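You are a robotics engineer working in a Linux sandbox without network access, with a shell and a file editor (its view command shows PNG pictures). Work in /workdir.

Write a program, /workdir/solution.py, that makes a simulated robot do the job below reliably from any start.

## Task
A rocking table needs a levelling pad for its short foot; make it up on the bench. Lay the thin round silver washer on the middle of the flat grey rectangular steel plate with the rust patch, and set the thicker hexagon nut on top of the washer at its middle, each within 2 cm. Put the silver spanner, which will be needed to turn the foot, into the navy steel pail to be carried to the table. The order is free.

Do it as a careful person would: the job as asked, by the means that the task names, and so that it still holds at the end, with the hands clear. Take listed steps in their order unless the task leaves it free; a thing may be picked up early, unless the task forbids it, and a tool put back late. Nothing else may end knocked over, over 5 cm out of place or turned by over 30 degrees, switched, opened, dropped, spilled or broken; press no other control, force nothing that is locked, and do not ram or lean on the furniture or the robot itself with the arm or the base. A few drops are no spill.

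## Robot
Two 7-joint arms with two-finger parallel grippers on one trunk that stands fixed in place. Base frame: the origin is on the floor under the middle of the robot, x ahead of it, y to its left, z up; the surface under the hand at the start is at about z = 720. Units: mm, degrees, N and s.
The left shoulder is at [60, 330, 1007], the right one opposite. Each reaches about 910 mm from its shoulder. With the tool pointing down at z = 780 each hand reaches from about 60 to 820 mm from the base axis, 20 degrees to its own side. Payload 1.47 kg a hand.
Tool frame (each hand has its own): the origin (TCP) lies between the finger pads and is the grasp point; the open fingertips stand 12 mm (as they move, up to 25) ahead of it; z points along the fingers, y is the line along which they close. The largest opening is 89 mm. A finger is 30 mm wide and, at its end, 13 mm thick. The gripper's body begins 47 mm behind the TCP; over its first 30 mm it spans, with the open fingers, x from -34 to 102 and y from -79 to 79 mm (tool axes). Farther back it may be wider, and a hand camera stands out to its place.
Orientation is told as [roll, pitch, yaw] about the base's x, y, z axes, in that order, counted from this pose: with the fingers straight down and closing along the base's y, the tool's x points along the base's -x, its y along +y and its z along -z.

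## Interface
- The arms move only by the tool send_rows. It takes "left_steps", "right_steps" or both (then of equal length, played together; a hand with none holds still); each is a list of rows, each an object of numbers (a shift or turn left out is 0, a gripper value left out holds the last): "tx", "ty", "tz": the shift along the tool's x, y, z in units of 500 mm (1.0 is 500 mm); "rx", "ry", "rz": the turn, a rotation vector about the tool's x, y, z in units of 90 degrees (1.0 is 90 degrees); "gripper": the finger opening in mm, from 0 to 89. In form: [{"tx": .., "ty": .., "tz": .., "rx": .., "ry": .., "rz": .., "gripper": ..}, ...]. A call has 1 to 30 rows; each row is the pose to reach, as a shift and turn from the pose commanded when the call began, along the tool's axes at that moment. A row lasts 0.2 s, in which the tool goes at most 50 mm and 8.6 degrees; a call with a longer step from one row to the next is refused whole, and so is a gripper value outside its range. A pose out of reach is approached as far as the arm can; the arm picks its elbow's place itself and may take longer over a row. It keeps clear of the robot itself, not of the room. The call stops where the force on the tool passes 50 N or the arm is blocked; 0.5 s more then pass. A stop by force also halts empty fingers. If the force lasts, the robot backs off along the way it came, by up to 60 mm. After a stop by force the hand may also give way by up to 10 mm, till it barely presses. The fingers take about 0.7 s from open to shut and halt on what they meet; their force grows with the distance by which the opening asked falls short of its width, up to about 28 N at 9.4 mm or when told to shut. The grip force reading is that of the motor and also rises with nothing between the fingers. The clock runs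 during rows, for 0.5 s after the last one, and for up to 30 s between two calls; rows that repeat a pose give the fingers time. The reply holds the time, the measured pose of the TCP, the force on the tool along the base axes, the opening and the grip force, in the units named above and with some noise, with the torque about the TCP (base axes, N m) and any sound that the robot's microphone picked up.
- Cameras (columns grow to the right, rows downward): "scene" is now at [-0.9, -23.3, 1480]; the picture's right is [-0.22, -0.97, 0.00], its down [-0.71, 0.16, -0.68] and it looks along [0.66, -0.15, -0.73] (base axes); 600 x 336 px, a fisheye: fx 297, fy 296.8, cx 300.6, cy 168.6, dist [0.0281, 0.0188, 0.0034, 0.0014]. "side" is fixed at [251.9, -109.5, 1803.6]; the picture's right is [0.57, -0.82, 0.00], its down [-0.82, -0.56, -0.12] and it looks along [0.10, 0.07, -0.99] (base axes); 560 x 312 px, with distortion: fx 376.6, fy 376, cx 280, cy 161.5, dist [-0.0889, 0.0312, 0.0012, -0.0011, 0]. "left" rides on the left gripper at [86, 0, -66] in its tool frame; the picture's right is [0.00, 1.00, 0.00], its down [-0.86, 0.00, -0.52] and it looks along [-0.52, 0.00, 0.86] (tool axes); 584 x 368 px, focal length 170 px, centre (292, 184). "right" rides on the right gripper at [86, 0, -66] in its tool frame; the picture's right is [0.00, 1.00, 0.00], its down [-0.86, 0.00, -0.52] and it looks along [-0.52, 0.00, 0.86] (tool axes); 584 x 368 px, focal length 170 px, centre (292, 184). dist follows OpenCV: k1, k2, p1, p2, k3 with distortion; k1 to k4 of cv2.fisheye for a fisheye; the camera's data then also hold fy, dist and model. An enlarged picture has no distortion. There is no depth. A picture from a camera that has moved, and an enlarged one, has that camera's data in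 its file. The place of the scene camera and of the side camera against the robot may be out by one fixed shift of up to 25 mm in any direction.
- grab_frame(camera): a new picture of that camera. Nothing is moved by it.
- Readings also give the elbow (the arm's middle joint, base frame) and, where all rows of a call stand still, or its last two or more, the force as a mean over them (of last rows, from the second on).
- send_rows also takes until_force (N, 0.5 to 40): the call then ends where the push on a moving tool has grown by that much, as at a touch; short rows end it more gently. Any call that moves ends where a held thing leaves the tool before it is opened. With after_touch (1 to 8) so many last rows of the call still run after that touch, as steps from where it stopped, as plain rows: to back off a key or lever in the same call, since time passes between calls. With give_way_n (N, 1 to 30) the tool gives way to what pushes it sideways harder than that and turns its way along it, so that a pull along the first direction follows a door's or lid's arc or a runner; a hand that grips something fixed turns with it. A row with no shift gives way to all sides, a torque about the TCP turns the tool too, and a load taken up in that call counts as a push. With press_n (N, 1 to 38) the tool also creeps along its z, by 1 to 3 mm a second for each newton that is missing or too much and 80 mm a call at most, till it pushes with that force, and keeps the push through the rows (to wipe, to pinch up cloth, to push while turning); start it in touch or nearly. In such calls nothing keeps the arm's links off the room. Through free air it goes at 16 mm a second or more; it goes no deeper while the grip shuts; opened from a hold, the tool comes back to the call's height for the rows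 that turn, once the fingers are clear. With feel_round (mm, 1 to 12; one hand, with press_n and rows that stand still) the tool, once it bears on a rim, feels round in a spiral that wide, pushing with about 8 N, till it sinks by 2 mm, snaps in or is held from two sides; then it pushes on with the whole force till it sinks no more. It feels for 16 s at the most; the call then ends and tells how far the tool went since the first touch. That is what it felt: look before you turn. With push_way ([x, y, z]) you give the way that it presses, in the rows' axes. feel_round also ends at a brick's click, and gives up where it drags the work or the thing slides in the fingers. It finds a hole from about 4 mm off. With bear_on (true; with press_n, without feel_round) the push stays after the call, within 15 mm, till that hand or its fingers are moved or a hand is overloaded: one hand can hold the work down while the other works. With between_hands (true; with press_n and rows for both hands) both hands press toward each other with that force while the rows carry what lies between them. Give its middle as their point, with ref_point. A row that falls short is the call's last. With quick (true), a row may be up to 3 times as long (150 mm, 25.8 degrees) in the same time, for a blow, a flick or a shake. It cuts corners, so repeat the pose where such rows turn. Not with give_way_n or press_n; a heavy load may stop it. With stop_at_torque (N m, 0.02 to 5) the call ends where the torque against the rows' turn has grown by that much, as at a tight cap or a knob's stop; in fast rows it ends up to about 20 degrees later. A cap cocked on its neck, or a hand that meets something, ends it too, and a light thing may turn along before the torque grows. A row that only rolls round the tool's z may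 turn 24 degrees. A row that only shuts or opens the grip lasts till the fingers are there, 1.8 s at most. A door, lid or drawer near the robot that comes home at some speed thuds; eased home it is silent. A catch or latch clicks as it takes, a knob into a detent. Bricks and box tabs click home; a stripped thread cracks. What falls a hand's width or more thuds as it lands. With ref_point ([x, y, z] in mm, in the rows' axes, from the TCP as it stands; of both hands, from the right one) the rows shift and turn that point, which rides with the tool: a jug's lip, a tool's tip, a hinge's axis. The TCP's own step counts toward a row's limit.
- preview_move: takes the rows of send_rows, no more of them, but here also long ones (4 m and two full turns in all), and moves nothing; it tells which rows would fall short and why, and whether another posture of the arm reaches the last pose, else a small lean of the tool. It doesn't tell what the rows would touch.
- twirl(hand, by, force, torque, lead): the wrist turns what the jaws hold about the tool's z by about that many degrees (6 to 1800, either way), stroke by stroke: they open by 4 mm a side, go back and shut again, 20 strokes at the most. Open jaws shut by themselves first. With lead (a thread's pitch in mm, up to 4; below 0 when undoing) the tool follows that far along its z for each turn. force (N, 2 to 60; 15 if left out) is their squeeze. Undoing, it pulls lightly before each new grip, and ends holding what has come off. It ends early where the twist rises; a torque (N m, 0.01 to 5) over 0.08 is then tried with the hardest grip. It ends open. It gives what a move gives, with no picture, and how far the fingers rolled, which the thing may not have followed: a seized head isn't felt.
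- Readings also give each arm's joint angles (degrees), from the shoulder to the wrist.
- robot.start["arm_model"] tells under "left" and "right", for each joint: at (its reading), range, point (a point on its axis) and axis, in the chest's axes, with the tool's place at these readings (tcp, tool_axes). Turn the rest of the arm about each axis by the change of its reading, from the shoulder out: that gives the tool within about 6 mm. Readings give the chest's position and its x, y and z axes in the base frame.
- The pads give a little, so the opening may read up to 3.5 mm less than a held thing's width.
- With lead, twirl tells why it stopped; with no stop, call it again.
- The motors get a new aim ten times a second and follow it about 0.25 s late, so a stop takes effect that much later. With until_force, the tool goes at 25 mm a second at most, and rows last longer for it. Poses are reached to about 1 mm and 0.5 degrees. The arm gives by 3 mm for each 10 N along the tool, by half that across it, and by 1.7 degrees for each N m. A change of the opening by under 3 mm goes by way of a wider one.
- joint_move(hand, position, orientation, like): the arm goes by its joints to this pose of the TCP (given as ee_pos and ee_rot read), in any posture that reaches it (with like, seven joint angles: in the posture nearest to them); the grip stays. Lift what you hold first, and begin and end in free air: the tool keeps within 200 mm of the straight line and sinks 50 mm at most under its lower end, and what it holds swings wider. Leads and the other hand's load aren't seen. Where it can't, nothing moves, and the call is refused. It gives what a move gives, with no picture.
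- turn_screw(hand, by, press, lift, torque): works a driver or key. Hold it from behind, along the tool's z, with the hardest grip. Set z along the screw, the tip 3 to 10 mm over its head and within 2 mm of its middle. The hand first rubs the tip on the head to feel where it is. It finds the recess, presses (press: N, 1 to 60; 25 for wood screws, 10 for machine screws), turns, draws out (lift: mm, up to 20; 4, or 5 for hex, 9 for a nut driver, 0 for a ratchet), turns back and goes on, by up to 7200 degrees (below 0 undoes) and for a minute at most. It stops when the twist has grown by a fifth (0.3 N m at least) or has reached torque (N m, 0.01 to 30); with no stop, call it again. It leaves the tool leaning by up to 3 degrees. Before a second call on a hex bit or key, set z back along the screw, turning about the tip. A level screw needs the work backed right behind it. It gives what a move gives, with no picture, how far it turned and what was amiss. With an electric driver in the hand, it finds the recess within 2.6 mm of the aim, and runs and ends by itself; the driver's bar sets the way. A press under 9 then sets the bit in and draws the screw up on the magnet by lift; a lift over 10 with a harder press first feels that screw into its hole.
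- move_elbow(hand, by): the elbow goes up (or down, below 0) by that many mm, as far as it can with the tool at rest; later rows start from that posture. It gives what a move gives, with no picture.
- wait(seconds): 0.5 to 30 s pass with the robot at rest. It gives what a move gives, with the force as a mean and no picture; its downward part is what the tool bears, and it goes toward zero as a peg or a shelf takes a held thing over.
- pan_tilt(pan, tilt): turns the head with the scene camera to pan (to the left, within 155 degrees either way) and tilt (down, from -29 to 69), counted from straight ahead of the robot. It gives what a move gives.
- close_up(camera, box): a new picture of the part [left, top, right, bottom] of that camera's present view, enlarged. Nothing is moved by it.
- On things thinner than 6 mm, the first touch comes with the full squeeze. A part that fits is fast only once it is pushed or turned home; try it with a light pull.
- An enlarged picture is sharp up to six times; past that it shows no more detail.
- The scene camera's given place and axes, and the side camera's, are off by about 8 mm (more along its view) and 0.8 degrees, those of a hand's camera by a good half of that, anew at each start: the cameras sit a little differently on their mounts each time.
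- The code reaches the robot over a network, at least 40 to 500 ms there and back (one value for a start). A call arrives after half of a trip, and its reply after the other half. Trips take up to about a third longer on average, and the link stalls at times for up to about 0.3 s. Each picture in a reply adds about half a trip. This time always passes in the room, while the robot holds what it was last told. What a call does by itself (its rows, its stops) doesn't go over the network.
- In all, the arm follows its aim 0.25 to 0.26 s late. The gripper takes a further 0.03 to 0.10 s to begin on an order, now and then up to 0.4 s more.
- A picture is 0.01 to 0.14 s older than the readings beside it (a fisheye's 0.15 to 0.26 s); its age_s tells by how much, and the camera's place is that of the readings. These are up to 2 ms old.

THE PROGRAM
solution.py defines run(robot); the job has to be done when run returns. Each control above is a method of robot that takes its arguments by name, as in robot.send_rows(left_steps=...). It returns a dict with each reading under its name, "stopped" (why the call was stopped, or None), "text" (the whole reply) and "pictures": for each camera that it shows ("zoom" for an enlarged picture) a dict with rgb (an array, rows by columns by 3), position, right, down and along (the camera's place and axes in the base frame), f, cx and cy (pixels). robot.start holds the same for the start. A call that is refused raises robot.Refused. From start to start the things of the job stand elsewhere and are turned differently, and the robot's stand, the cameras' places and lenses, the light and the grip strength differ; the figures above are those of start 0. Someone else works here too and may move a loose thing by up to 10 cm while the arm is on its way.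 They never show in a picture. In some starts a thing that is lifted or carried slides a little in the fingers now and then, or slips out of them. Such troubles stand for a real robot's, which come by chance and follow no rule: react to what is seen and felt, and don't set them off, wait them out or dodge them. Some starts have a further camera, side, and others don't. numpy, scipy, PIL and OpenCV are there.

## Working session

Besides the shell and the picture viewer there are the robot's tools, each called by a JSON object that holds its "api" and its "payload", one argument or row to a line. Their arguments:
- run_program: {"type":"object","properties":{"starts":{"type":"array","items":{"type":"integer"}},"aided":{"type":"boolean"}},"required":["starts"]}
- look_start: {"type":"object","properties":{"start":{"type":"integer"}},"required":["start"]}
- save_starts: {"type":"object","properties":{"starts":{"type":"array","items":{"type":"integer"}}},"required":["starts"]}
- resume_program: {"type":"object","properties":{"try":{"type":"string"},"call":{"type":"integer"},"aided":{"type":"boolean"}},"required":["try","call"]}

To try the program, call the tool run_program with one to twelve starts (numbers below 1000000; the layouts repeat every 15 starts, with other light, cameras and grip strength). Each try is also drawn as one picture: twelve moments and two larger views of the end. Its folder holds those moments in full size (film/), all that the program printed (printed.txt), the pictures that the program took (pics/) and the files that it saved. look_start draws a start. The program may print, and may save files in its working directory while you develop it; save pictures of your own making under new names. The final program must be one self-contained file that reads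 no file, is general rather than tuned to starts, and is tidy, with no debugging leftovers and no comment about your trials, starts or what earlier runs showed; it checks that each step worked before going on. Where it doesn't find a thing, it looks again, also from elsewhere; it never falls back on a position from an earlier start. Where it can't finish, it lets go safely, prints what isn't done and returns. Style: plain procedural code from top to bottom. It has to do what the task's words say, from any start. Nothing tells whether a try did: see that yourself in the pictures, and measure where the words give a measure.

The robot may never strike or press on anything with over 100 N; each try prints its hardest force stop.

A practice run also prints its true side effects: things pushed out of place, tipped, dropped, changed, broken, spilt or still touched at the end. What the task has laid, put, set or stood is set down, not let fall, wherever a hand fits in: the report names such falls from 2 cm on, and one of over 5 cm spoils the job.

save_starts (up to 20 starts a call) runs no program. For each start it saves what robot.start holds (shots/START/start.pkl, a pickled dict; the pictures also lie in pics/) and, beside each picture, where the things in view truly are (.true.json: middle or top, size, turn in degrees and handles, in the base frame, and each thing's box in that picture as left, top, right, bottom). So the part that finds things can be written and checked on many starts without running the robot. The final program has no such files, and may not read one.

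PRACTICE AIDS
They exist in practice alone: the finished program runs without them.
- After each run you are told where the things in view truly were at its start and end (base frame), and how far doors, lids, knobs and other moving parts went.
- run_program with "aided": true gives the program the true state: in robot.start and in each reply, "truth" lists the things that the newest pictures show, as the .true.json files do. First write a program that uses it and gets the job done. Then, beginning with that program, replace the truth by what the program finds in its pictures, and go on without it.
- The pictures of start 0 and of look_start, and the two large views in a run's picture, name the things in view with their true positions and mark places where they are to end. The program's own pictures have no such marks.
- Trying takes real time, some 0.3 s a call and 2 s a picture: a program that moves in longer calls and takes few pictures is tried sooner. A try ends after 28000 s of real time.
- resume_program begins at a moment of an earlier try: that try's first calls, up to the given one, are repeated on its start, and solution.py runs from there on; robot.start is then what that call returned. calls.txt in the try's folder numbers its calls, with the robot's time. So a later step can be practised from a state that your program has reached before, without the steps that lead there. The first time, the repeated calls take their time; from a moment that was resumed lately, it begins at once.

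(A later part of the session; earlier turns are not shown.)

```bash
cd /workdir; wc -l dev/main.py; cat dev/main.py | sed -n 1,520p
```

```text
1000 dev/main.py
"""Put the spanner into the pail, and stack washer and nut on the middle of the plate.

Units are mm, degrees and N in the base frame. The fingers always point straight
down; a hand's heading is the direction of its tool x axis, where its camera sits.
A step that does not work raises RuntimeError and is tried again from a fresh look.
"""
import cv2
import numpy as np
from scipy.optimize import least_squares
from scipy.spatial.transform import Rotation

BENCH = 720.0
TRAVEL = 935.0          # the fingers clear the pail's rim at this height
HIGH = 1015.0           # here even a dangling spanner clears it
HOVER = 50.0            # the fingers stop this far above a thing for a last look
SIDE = {"left": 1, "right": -1}
SHOULDER = {"left": np.array([60.0, 330.0]), "right": np.array([60.0, -330.0])}
PARKING = {"left": np.array([320.0, 380.0]), "right": np.array([320.0, -380.0])}
PLAIN_POSTURE = [0, -20, 0, 110, 0, 90, 0]
REACH = (210.0, 690.0)  # distance from the shoulder at which a hand works on the bench
WORK_AREA = np.array([[130.0, -600.0], [820.0, 500.0]])
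PLATE_THICKNESS, WASHER_THICKNESS, PAIL_FLOOR = 5.0, 2.5, 4.0
HAND_MIDDLE = 28.0      # hand and camera fit best into a pail whose middle is this far ahead of the TCP

# Ground plans, as a rectangle's half length and half width and a rounding about it.
PLAN = {"washer": (0, 0, 12), "nut": (0, 0, 9.5), "plate": (49, 24, 11),
        "spanner": (73, 0, 15), "pail": (0, 0, 100)}

# The hand's body, knuckles and camera seen from above, in the tool frame.
HAND_PLAN = np.array([(x, side * y) for side in (1, -1) for x, y in (
    (-52, 0), (-50, 14), (-45, 27), (-36, 50), (0, 67), (36, 50), (75, 16), (110, 16))])

# opening: on the approach; closing: the openings asked for, one after the other;
# held: widths that mean a good grip; press: how far the tool goes on from the touch;
# lift: how far it is raised to be carried off; every: the step between headings that suit it;
# ahead: where the thing's middle may lie along the tool's x, the best place first.
# The thin washer needs a light grip. The spanner is held off its middle, so that the
# camera too fits into the pail, and on the ring's side, where its shaft does not taper.
GRIP = {
    "washer": dict(opening=36, closing=(32, 28, 24, 20), held=(21.8, 26), press=1.0,
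                   lift=30, every=10, ahead=(0, 4, -4, 7, -7)),
    "nut": dict(opening=29, closing=(24, 20, 16, 12, 7), held=(13.5, 20), press=-2.0,
                lift=14, every=60, ahead=(0, 4, -4, 8, -8)),
    "spanner": dict(opening=28, closing=(22, 18, 14, 10, 6, 0), held=(9, 19), press=0.5,
                    lift=25, every=360, ahead=(HAND_MIDDLE,)),
}


# ---------------------------------------------------------------- plane geometry

def require(condition, complaint):
    if not condition:
        raise RuntimeError(complaint)


def wrap(angle):
    return (angle + 180) % 360 - 180


def turn(angle):
    c, s = np.cos(np.radians(angle)), np.sin(np.radians(angle))
    return np.array([[c, -s], [s, c]])


def unit(angle):
    return turn(angle)[:, 0]


def bearing(start, end):
    dx, dy = np.subtract(end, start)
    return np.degrees(np.arctan2(dy, dx))


def distance(a, b):
    return float(np.linalg.norm(np.subtract(a, b)))


def arc(x, y, radius, first=0, last=360, corners=73):
    angles = np.radians(np.linspace(first, last, corners))
    return np.column_stack([x + radius * np.cos(angles), y + radius * np.sin(angles)])


def outline(spacing, *lines):
    """Rows of x, y and line direction, evenly spaced along the given polylines."""
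    rows = []
    for line in map(np.array, lines):
        way = np.r_[0, np.cumsum(np.linalg.norm(np.diff(line, axis=0), axis=1))]
        marks = np.linspace(0, way[-1], int(way[-1] / spacing) + 2)
        points = np.column_stack([np.interp(marks, way, column) for column in line.T])
        dx, dy = np.diff(points, axis=0).T
        rows.append(np.column_stack([(points[1:] + points[:-1]) / 2,
                                     np.degrees(np.arctan2(dy, dx))]))
    return np.vstack(rows)


# ---------------------------------------------------------------- what things look like

WASHER_RIM = outline(0.6, arc(0, 0, 12))
WASHER_HOLE = outline(0.6, arc(0, 0, 6.5))
NUT_HEXAGON = outline(0.6, arc(0, 0, 9.35, corners=7))
NUT_HOLE = outline(0.6, arc(0, 0, 4.3))
PLATE_EDGE = outline(1.2, np.vstack([arc(49, 24, 11, 0, 90), arc(-49, 24, 11, 90, 180),
                                     arc(-49, -24, 11, 180, 270), arc(49, -24, 11, 270, 360),
                                     [(60, 24)]]), arc(48, 0, 4.3), arc(-48, 0, 4.3))
SPANNER_SHAFT = outline(1.2, [(-66, -6), (0, -6.2), (40, -8), (62, -11)],
                        [(-66, 6), (-30, 5), (40, 5.4), (60, 7.5)])
SPANNER_HEAD = outline(1.2, [(62, -11), (66, -13.3), (72, -14.8), (78, -13.8), (83, -10.5),
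                             (86.5, -4.5), (72.5, -7.2), (68.5, -3), (67.5, 1), (69, 5.8),
                             (82.5, 9.8), (79, 13.2), (73, 14.5), (67, 13), (60, 7.5)])
SPANNER_RING = outline(1.2, arc(-77.3, 0.5, 10.3, 35, 325), arc(-77.3, 0.5, 7))
PAIL_RIM = outline(1.4, arc(0, 0, 92.1), arc(0, 0, 99.6))

# Of a nut that stands on its edge, the top facet shows: two ends and two bulging sides.
FACET_ENDS = outline(0.5, *[[(x, -3), (x, 3)] for x in (-4.6, 4.6)])
FACET_SIDES = outline(0.5, *[[(-4.4, 3 * y), (0, 3.6 * y), (4.4, 3 * y)] for y in (-1, 1)])

# Between the fingers the camera sees the nut's near side too, and only part of the spanner.
NUT_FOOT = outline(0.6, [(4.7, -8.1), (11.3, -8.1), (16, 0), (11.3, 8.1), (4.7, 8.1)])
SHAFT_IN_VIEW = SPANNER_SHAFT[SPANNER_SHAFT[:, 0] > -10]
SPANNER_NECK = outline(0.6, arc(73, 0, 14.4, 145, 222))
HEAD_IN_VIEW = np.vstack([SPANNER_NECK, SPANNER_HEAD[SPANNER_HEAD[:, 0] < 76]])

# parts: outlines that must all show; top: their height above the thing's floor;
# grain: mm a pixel for the rough search; lies: mirrorings and turns tried besides;
# sure, weak and faint: the least score for a thing at a new place, at an expected one,
# and at one where it has only just been seen.
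SHAPE = {
    "washer": dict(parts=[WASHER_RIM, WASHER_HOLE], top=2.5, grain=0.7,
                   sure=0.58, weak=0.45, faint=0.3),
    "nut": dict(parts=[NUT_HEXAGON, NUT_HOLE], top=7.5, grain=0.6, angles=range(0, 60, 15),
                sure=0.44, weak=0.4, faint=0.22),
    "plate": dict(parts=[PLATE_EDGE], top=5, grain=1.6, angles=range(0, 180, 4),
                  sure=0.6, weak=0.42),
    "spanner": dict(parts=[SPANNER_SHAFT, np.vstack([SPANNER_HEAD, SPANNER_RING])], top=5,
                    grain=1.6, angles=range(0, 180, 3), sure=0.6, weak=0.4, faint=0.3,
                    lies=[(1, 0), (-1, 0), (1, 180), (-1, 180)]),
    "pail": dict(parts=[PAIL_RIM], top=148, grain=1.8, sure=0.5, weak=0.27),
    "standing nut": dict(parts=[FACET_ENDS, FACET_SIDES], top=16, grain=0.5,
                         angles=range(0, 180, 15), sure=0.53, weak=0.5),
    "washer rim": dict(parts=[WASHER_RIM], top=2.5, grain=0.6, weak=0.45),
    "nut hole": dict(parts=[NUT_HOLE], top=7.5, grain=0.5, weak=0.6),
    "held washer": dict(parts=[WASHER_RIM, WASHER_HOLE], top=2.5, grain=0.7, weak=0.25),
    "held nut": dict(parts=[np.vstack([NUT_HEXAGON, NUT_HOLE, NUT_FOOT])], top=7.5, grain=0.6,
                     angles=[-6, 0, 6], weak=0.25),
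    "held spanner": dict(parts=[SHAFT_IN_VIEW, HEAD_IN_VIEW], top=5, grain=1.0,
                         angles=range(-6, 7, 2), lies=[(1, 0), (-1, 0)], weak=0.45),
}


# ---------------------------------------------------------------- pictures

def corrected(picture, mount):
    """A picture with its camera's pose, put right by the mount's shift and turn."""
    frame = np.column_stack([picture["right"], picture["down"], picture["along"]])
    return dict(rgb=np.asarray(picture["rgb"]), f=picture["f"],
                middle=np.array([picture["cx"], picture["cy"]]),
                eye=picture["position"] + frame @ mount[:3],
                frame=frame @ Rotation.from_rotvec(mount[3:], degrees=True).as_matrix())


def to_pixel(view, xy, z):
    local = (np.insert(np.asarray(xy, float), 2, z, axis=-1) - view["eye"]) @ view["frame"]
    return view["middle"] + view["f"] * local[..., :2] / np.maximum(local[..., 2:], 1e-3)


def to_plane(view, pixels, z):
    rays = np.insert((pixels - view["middle"]) / view["f"], 2, 1, axis=-1) @ view["frame"].T
    return view["eye"][:2] + rays[..., :2] * (z - view["eye"][2]) / np.minimum(rays[..., 2:], -1e-3)


def top_view(view, low, high, z, grain):
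    """The level plane at height z as seen from above, in log shades, and what of it is in view."""
    grid = np.dstack(np.meshgrid(*[np.arange(a, b + grain, grain) for a, b in zip(low, high)]))
    pixels = (to_pixel(view, grid, z) - 0.5).astype(np.float32)
    seen = ((pixels >= 0) & (pixels <= np.array(view["rgb"].shape[1::-1]) - 1)).all(axis=2)
    rgb = cv2.remap(view["rgb"], pixels, None, cv2.INTER_LINEAR, borderMode=cv2.BORDER_REPLICATE)
    return np.log(rgb.astype(np.float32) + 12), seen


def edge_field(view, low, high, z, grain):
    """Edge directions as doubled angles, since bare metal may show brighter or darker."""
    shade, seen = top_view(view, low, high, z, grain)
    shade = cv2.GaussianBlur(shade, (0, 0), 1.0)
    gx = cv2.Sobel(shade, cv2.CV_32F, 1, 0, scale=1 / 8)
    gy = cv2.Sobel(shade, cv2.CV_32F, 0, 1, scale=1 / 8)
    weight = seen / ((gx * gx + gy * gy).mean(axis=2) + 0.002)
    return np.dstack([(gy * gy - gx * gx).mean(axis=2) * weight,
                      (-2 * gx * gy).mean(axis=2) * weight]).astype(np.float32)


def turned(part, angle):
    """An outline's points after a turn, and its directions as doubled angles."""
    twice = np.radians(2 * (part[:, 2] + angle))
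    return part[:, :2] @ turn(angle).T, np.column_stack([np.cos(twice), np.sin(twice)])


def extent(name):
    return max(np.hypot(part[:, 0], part[:, 1]).max() for part in SHAPE[name]["parts"])


def joint_score(scores):
    return (np.mean(scores, axis=0) + np.min(scores, axis=0)) / 2


def rough_matches(view, name, low, high, z, heading=0):
    """The three likeliest places of a shape in an area, as score, place and angle."""
    shape = SHAPE[name]
    grain, angles = shape["grain"], heading + np.array(shape.get("angles", [0]))
    half = int(extent(name) / grain) + 2
    field = edge_field(view, low - half * grain, high + half * grain, z, grain)
    maps = []
    for angle in angles:
        scores = []
        for part in shape["parts"]:
            points, ways = turned(part, angle)
            cols, rows = np.round(points / grain).astype(int).T + half
            stencil = np.zeros((2 * half + 1, 2 * half + 1, 2), np.float32)
            np.add.at(stencil, (rows, cols), ways / len(ways))
            scores.append(cv2.matchTemplate(field, stencil, cv2.TM_CCORR))
        maps.append(joint_score(scores))
    best, which = np.max(maps, axis=0), np.argmax(maps, axis=0)
    matches = []
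    for _ in range(3):
        _, score, _, (col, row) = cv2.minMaxLoc(best)
        matches.append((score, low + grain * np.array([col, row]), angles[which[row, col]]))
        cv2.circle(best, (col, row), half // 2, -1, -1)
    return matches


def fine_match(view, name, xy, angle, z):
    """Score, place and angle of the best fit near a rough match."""
    shape, size = SHAPE[name], extent(name)
    grain = 0.38 * shape["grain"]
    low = xy - size - 12
    field = edge_field(view, low, xy + size + 12, z, grain)
    shifts = np.mgrid[-2:3, -2:3].reshape(2, -1).T
    twists = np.arange(-2, 3) if "angles" in shape else np.zeros(1)
    fits = []
    for face, about in shape.get("lies", [(1, 0)]):
        fit = (0, xy, angle + about)
        for step in grain * np.array([2.5, 1.5, 1.0, 0.5]):
            places, candidates = fit[1] + step * shifts, []
            for twisted in fit[2] + twists * np.degrees(step / size):
                scores = []
                for part in shape["parts"]:
                    points, ways = turned(part * [1, face, face], twisted)
                    cells = ((places[:, None] + points - low) / grain).astype(np.float32)
                    edges = cv2.remap(field, cells, None, cv2.INTER_LINEAR)
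                    scores.append((edges * ways).sum(axis=2).mean(axis=1))
                score = joint_score(scores)
                candidates.append((score.max(), places[score.argmax()], twisted))
            fit = max(candidates, key=lambda found: found[0])
        fits.append(fit)
    return max(fits, key=lambda found: found[0])


def best_match(view, name, xy, radius, z, heading=0):
    rough = rough_matches(view, name, xy - radius, xy + radius, z, heading)
    return max((fine_match(view, name, place, angle, z) for score, place, angle in rough
                if score >= min(rough[0][0], 0.8 * rough[0][0])), key=lambda found: found[0])


def texture_pairs(views, low, high, slack):
    """Pixels at which two views show the same patch of the bench top."""
    maps = []
    for view in views:
        shade, seen = top_view(view, low, high, BENCH, 1.0)
        grey = shade.mean(axis=2)
        detail = cv2.GaussianBlur(grey, (0, 0), 1) - cv2.GaussianBlur(grey, (0, 0), 6)
        maps.append((np.clip(detail, -0.12, 0.12), seen))
    (first, first_seen), (second, second_seen) = maps
    half, border, pairs = 20, 20 + slack, []
    for row in range(border, first.shape[0] - border, half):
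        for col in range(border, first.shape[1] - border, half):
            patch = np.s_[row - half:row + half + 1, col - half:col + half + 1]
            if not (first_seen[patch].all() and second_seen[patch].all()):
                continue
            window = second[row - border:row + border + 1, col - border:col + border + 1]
            score = cv2.matchTemplate(window, first[patch], cv2.TM_CCOEFF_NORMED)
            _, best, _, (x, y) = cv2.minMaxLoc(score)
            if best > 0.6 and 0 < x < 2 * slack and 0 < y < 2 * slack:
                before, after = score[[y, y - 1], [x - 1, x]], score[[y, y + 1], [x + 1, x]]
                peak = (before - after) / (2 * (before + after - 2 * best) - 1e-9) + [x, y] - slack
                pairs.append([(col, row), peak + (col, row)])
    places = low + np.reshape(pairs, (-1, 2, 2))
    return to_pixel(views[0], places[:, 0], BENCH), to_pixel(views[1], places[:, 1], BENCH)


def mount_misfit(mount, pictures, pairs):
    views = [corrected(picture, mount) for picture in pictures]
    gaps = [(to_plane(views[a], in_a, BENCH) - to_plane(views[b], in_b, BENCH)).ravel()
            for (a, b), (in_a, in_b) in pairs.items()]
    return np.concatenate(gaps + [mount / [10, 10, 10, 1, 1, 1]])


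def fit_mount(pictures, middle):
    """The camera's error that makes all views of the bench agree, and how many patches do."""
    mount = np.zeros(6)
    for slack in (40, 6):
        views = [corrected(picture, mount) for picture in pictures]
        pairs = {(a, b): texture_pairs([views[a], views[b]], middle - 180 - slack,
                                       middle + 180 + slack, slack)
                 for b in range(len(views)) for a in range(b)}
        for scale in (4, 1, 0.4):
            mount = least_squares(mount_misfit, mount, args=(pictures, pairs),
                                  loss="cauchy", f_scale=scale).x
    gaps = np.linalg.norm(mount_misfit(mount, pictures, pairs)[:-6].reshape(-1, 2), axis=1)
    return mount, int((gaps < 1).sum())


# ---------------------------------------------------------------- moving

def pose_in(reading, hand):
    turned_by = Rotation.from_euler("xyz", reading[hand + "_ee_rot"], degrees=True).as_matrix()
    return np.array(reading[hand + "_ee_pos"], float), turned_by @ np.diag([-1.0, 1.0, -1.0])


def stance(job, hand):
    """A hand's place on the ground plan, its height and its heading."""
    position, axes = pose_in(job["reading"], hand)
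    return position[:2], position[2], np.degrees(np.arctan2(axes[1, 0], axes[0, 0]))


def outward(hand, xy):
    return bearing(SHOULDER[hand], xy)


def way_to(job, hand, xy, z, heading, step):
    """Poses along a straight line; the wrist turns the way that keeps off its end stop."""
    here, height, facing = stance(job, hand)
    xy = np.asarray(xy, float)
    wrist = outward(hand, here) + SIDE[hand] * job["reading"][hand + "_joint angles"][6]
    first = np.array([*here, height, wrist + wrap(facing - wrist)])
    last = np.array([*xy, z, first[3]])
    if heading is not None:
        last[3] += wrap(heading - facing)
        if abs(last[3] - outward(hand, xy)) > 185:
            last[3] = outward(hand, xy) + wrap(heading - outward(hand, xy))
    count = max(1, distance(first[:3], last[:3]) / step, abs(last[3] - first[3]) / 7.5)
    return np.linspace(first, last, int(np.ceil(count)) + 1)[1:]


def send(job, hand, rows, **options):
    job["reading"] = job["robot"].send_rows(**{hand + "_steps": rows}, **options)
    return not job["reading"]["stopped"]


def follow(job, hand, poses, opening=None, **options):
    """Go through the poses; False if the arm was stopped on the way."""
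    for first in range(0, len(poses), 22):
        position, axes = pose_in(job["reading"], hand)
        rows = []
        for x, y, z, heading in poses[first:first + 22]:
            c, s = unit(heading)
            wanted = np.array([[c, s, 0], [s, -c, 0], [0, 0, -1]])
            shift = axes.T @ ([x, y, z] - position) / 500
            twist = Rotation.from_matrix(axes.T @ wanted).as_rotvec(degrees=True) / 90
            rows.append(dict(zip(("tx", "ty", "tz", "rx", "ry", "rz"), map(float, [*shift, *twist]))))
            if opening is not None:
                rows[-1]["gripper"] = opening
        if not send(job, hand, rows, **options):
            return False
    return True


def move(job, hand, xy, z, heading=None, opening=None, step=35):
    for _ in range(2):
        done = follow(job, hand, way_to(job, hand, xy, z, heading, step), opening)
        require(done, f"the {hand} hand {job['reading']['stopped']}")
        here, height, _ = stance(job, hand)
        if distance([*here, height], [*xy, z]) < 7:
            return
    raise RuntimeError(f"the {hand} hand fell short of its aim")


def rise(job, hand, z=TRAVEL):
    here, height, _ = stance(job, hand)
    if height < z - 5:
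        move(job, hand, here, z, step=20)


def park(job, hand):
    if distance(stance(job, hand)[0], PARKING[hand]) > 10:
        rise(job, hand)
        move(job, hand, PARKING[hand], HIGH, outward(hand, PARKING[hand]))


def fly(job, hand, xy, z, heading, opening=None):
    """Go to a pose at or above travel height, with the other hand out of the way."""
    park(job, "right" if hand == "left" else "left")
    rise(job, hand)
    move(job, hand, xy, z, heading, opening)


def ease_elbow(job, hand):
    """Swing the elbow out if the upper arm is upright and twisted: so bent, the arm hardly gives."""
    _, lean, twist = job["reading"][hand + "_joint angles"][:3]
    too_high = job["reading"][hand + "_elbow"][2] - 1225
    if abs(lean) < 38 and abs(twist) > 45 and too_high > 10:
        job["reading"] = job["robot"].move_elbow(hand=hand, by=-too_high)


def feel_down(job, hand, xy, z, force=3.0):
    """Sink till a touch, slowly near the expected height z; gives how far above z it ended."""
    ease_elbow(job, hand)
    free = True
    if stance(job, hand)[1] > z + 13:
        free = follow(job, hand, way_to(job, hand, xy, z + 10, None, 8), until_force=force + 1)
    if free:
        follow(job, hand, way_to(job, hand, xy, z - 7, None, 1.2), until_force=force)
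    return stance(job, hand)[1] - z


def tip_ahead(opening):
    """How far the fingertips stand ahead of the TCP; they swing on links 50 mm long."""
    return np.sqrt(50 ** 2 - (opening / 2 - 10.5) ** 2) - 24.6


def holds(job, hand, name):
    least, most = GRIP[name]["held"]
    return least < job["reading"][hand + "_width"] < most and job["reading"][hand + "_finger_force"] > 3


def let_go(job, hand):
    opening = min(89.0, job["reading"][hand + "_width"] + 11)
    send(job, hand, [{"gripper": opening}] * 3)
    job["load"] = None
    here, height, _ = stance(job, hand)
    move(job, hand, here, height + 25, step=8)


# ---------------------------------------------------------------- room to work in

def gap(job, name, points):
    """Distance of points from a thing's ground plan, below zero inside it."""
    if name not in job["places"]:
        return np.full(np.shape(points)[:-1], np.inf)
    xy, angle = job["places"][name]
    beyond = np.abs((points - xy) @ turn(angle)) - PLAN[name][:2]
    return (np.linalg.norm(np.maximum(beyond, 0), axis=-1)
            + np.minimum(beyond.max(axis=-1), 0) - PLAN[name][2])


def pail_gap(job, xy, heading):
    return gap(job, "pail", xy + HAND_PLAN @ turn(heading).T).min()


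def supports(job, name, xy):
    """What a thing at this place rests on, apart from the bench, with the thicknesses."""
    pad = {"plate": PLATE_THICKNESS, "washer": WASHER_THICKNESS}
    below = {"washer": {"plate": PLATE_THICKNESS}, "spanner": {"pail": PAIL_FLOOR},
             "nut": pad, "standing nut": pad}.get(name, {})
    return {other: thickness for other, thickness in below.items() if gap(job, other, xy) < 0}


def floor_under(job, name, xy):
    return BENCH + sum(supports(job, name, xy).values())


def hand_for(*places):
    """The hand that best reaches all these places."""
    return min(SIDE, key=lambda hand: max(distance(xy, SHOULDER[hand]) for xy in places))


def pose_cost(job, hand, xy, heading):
    """How badly a low pose suits the wrist, the arm's reach and the pail's nearness."""
    twist = abs(wrap(heading - outward(hand, xy)))
    span, room = distance(xy, SHOULDER[hand]), pail_gap(job, xy, heading)
    return (0.2 * twist + 30 * max(0, twist - 150) + 5 * max(0, REACH[0] - span, span - REACH[1])
            + 0.5 * max(0, 35 - room) ** 2 + 1000 * (room < 4))


def missed_grips(job, name, xy):
    """The headings from which a thing at this place has been reached for in vain."""
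    return [heading for other, place, heading in job["missed"]
            if other == name and distance(place, xy) < 8]


def finger_room(job, name, spot, heading, opening):
    """Of a thing's neighbours, the nearest to the fingertips as they shut, as distance and name."""
    across = np.linspace(min(GRIP[name]["held"][0], opening) / 2, opening / 2 + 10, 4)
    tips = np.array([(x, side * y) for x in (-15, -7, 0, 7, 15) for y in across for side in (1, -1)])
    beneath = supports(job, name, job["places"][name][0])
    return min((gap(job, other, spot + tips @ turn(heading).T).min(), other)
               for other in PLAN if other != name and other not in beneath)


def plan_grip(job, hand, name):
    """TCP place and heading for gripping a thing, with the fingers clear of its neighbours."""
    xy, angle = job["places"][name]
    grip, plans = GRIP[name], []
    for heading in angle + np.arange(0, 360, grip["every"]):
        for ahead in grip["ahead"]:
            spot = xy - ahead * unit(heading)
            room, _ = finger_room(job, name, spot, heading, grip["opening"])
            repeats = sum(abs(wrap(2 * (tried - heading))) < 50 for tried in missed_grips(job, name, xy))
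            cost = (pose_cost(job, hand, spot, heading) + 40 * max(0, 3 - room)
                    + 3 * abs(ahead - grip["ahead"][0]) + 40 * repeats)
            plans.append((cost, spot, heading))
    return min(plans, key=lambda plan: plan[0])[1:]


def plan_slide(job, hand, spot, heading):
    """Where to press on the spanner and which way to slide it, if this grip lacks room; else None.

    After misses a neighbour gets a wider berth, as it may not lie quite where it was seen.
    """
    xy, angle = job["places"]["spanner"]
    room, neighbour = finger_room(job, "spanner", spot, heading, GRIP["spanner"]["opening"])
    if pail_gap(job, spot, heading) < 10:
        hub, nearest = job["places"]["pail"][0], 158
    elif distance(spot, SHOULDER[hand]) < REACH[0]:
        hub, nearest = SHOULDER[hand], 202
    elif neighbour != "pail" and room < 3 + 15 * len(missed_grips(job, "spanner", xy)):
        away = max(angle + 90, angle - 90, key=lambda way: gap(job, neighbour, spot + 20 * unit(way)))
        return xy + 15 * unit(angle) + 10 * unit(away), away
    else:
        return None
    shaft = xy + np.outer(np.linspace(-75, 75, 21), unit(angle))
    point = min(shaft, key=lambda at: distance(at, xy) + 20 * max(0, nearest - 10 - distance(at, hub)))
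```

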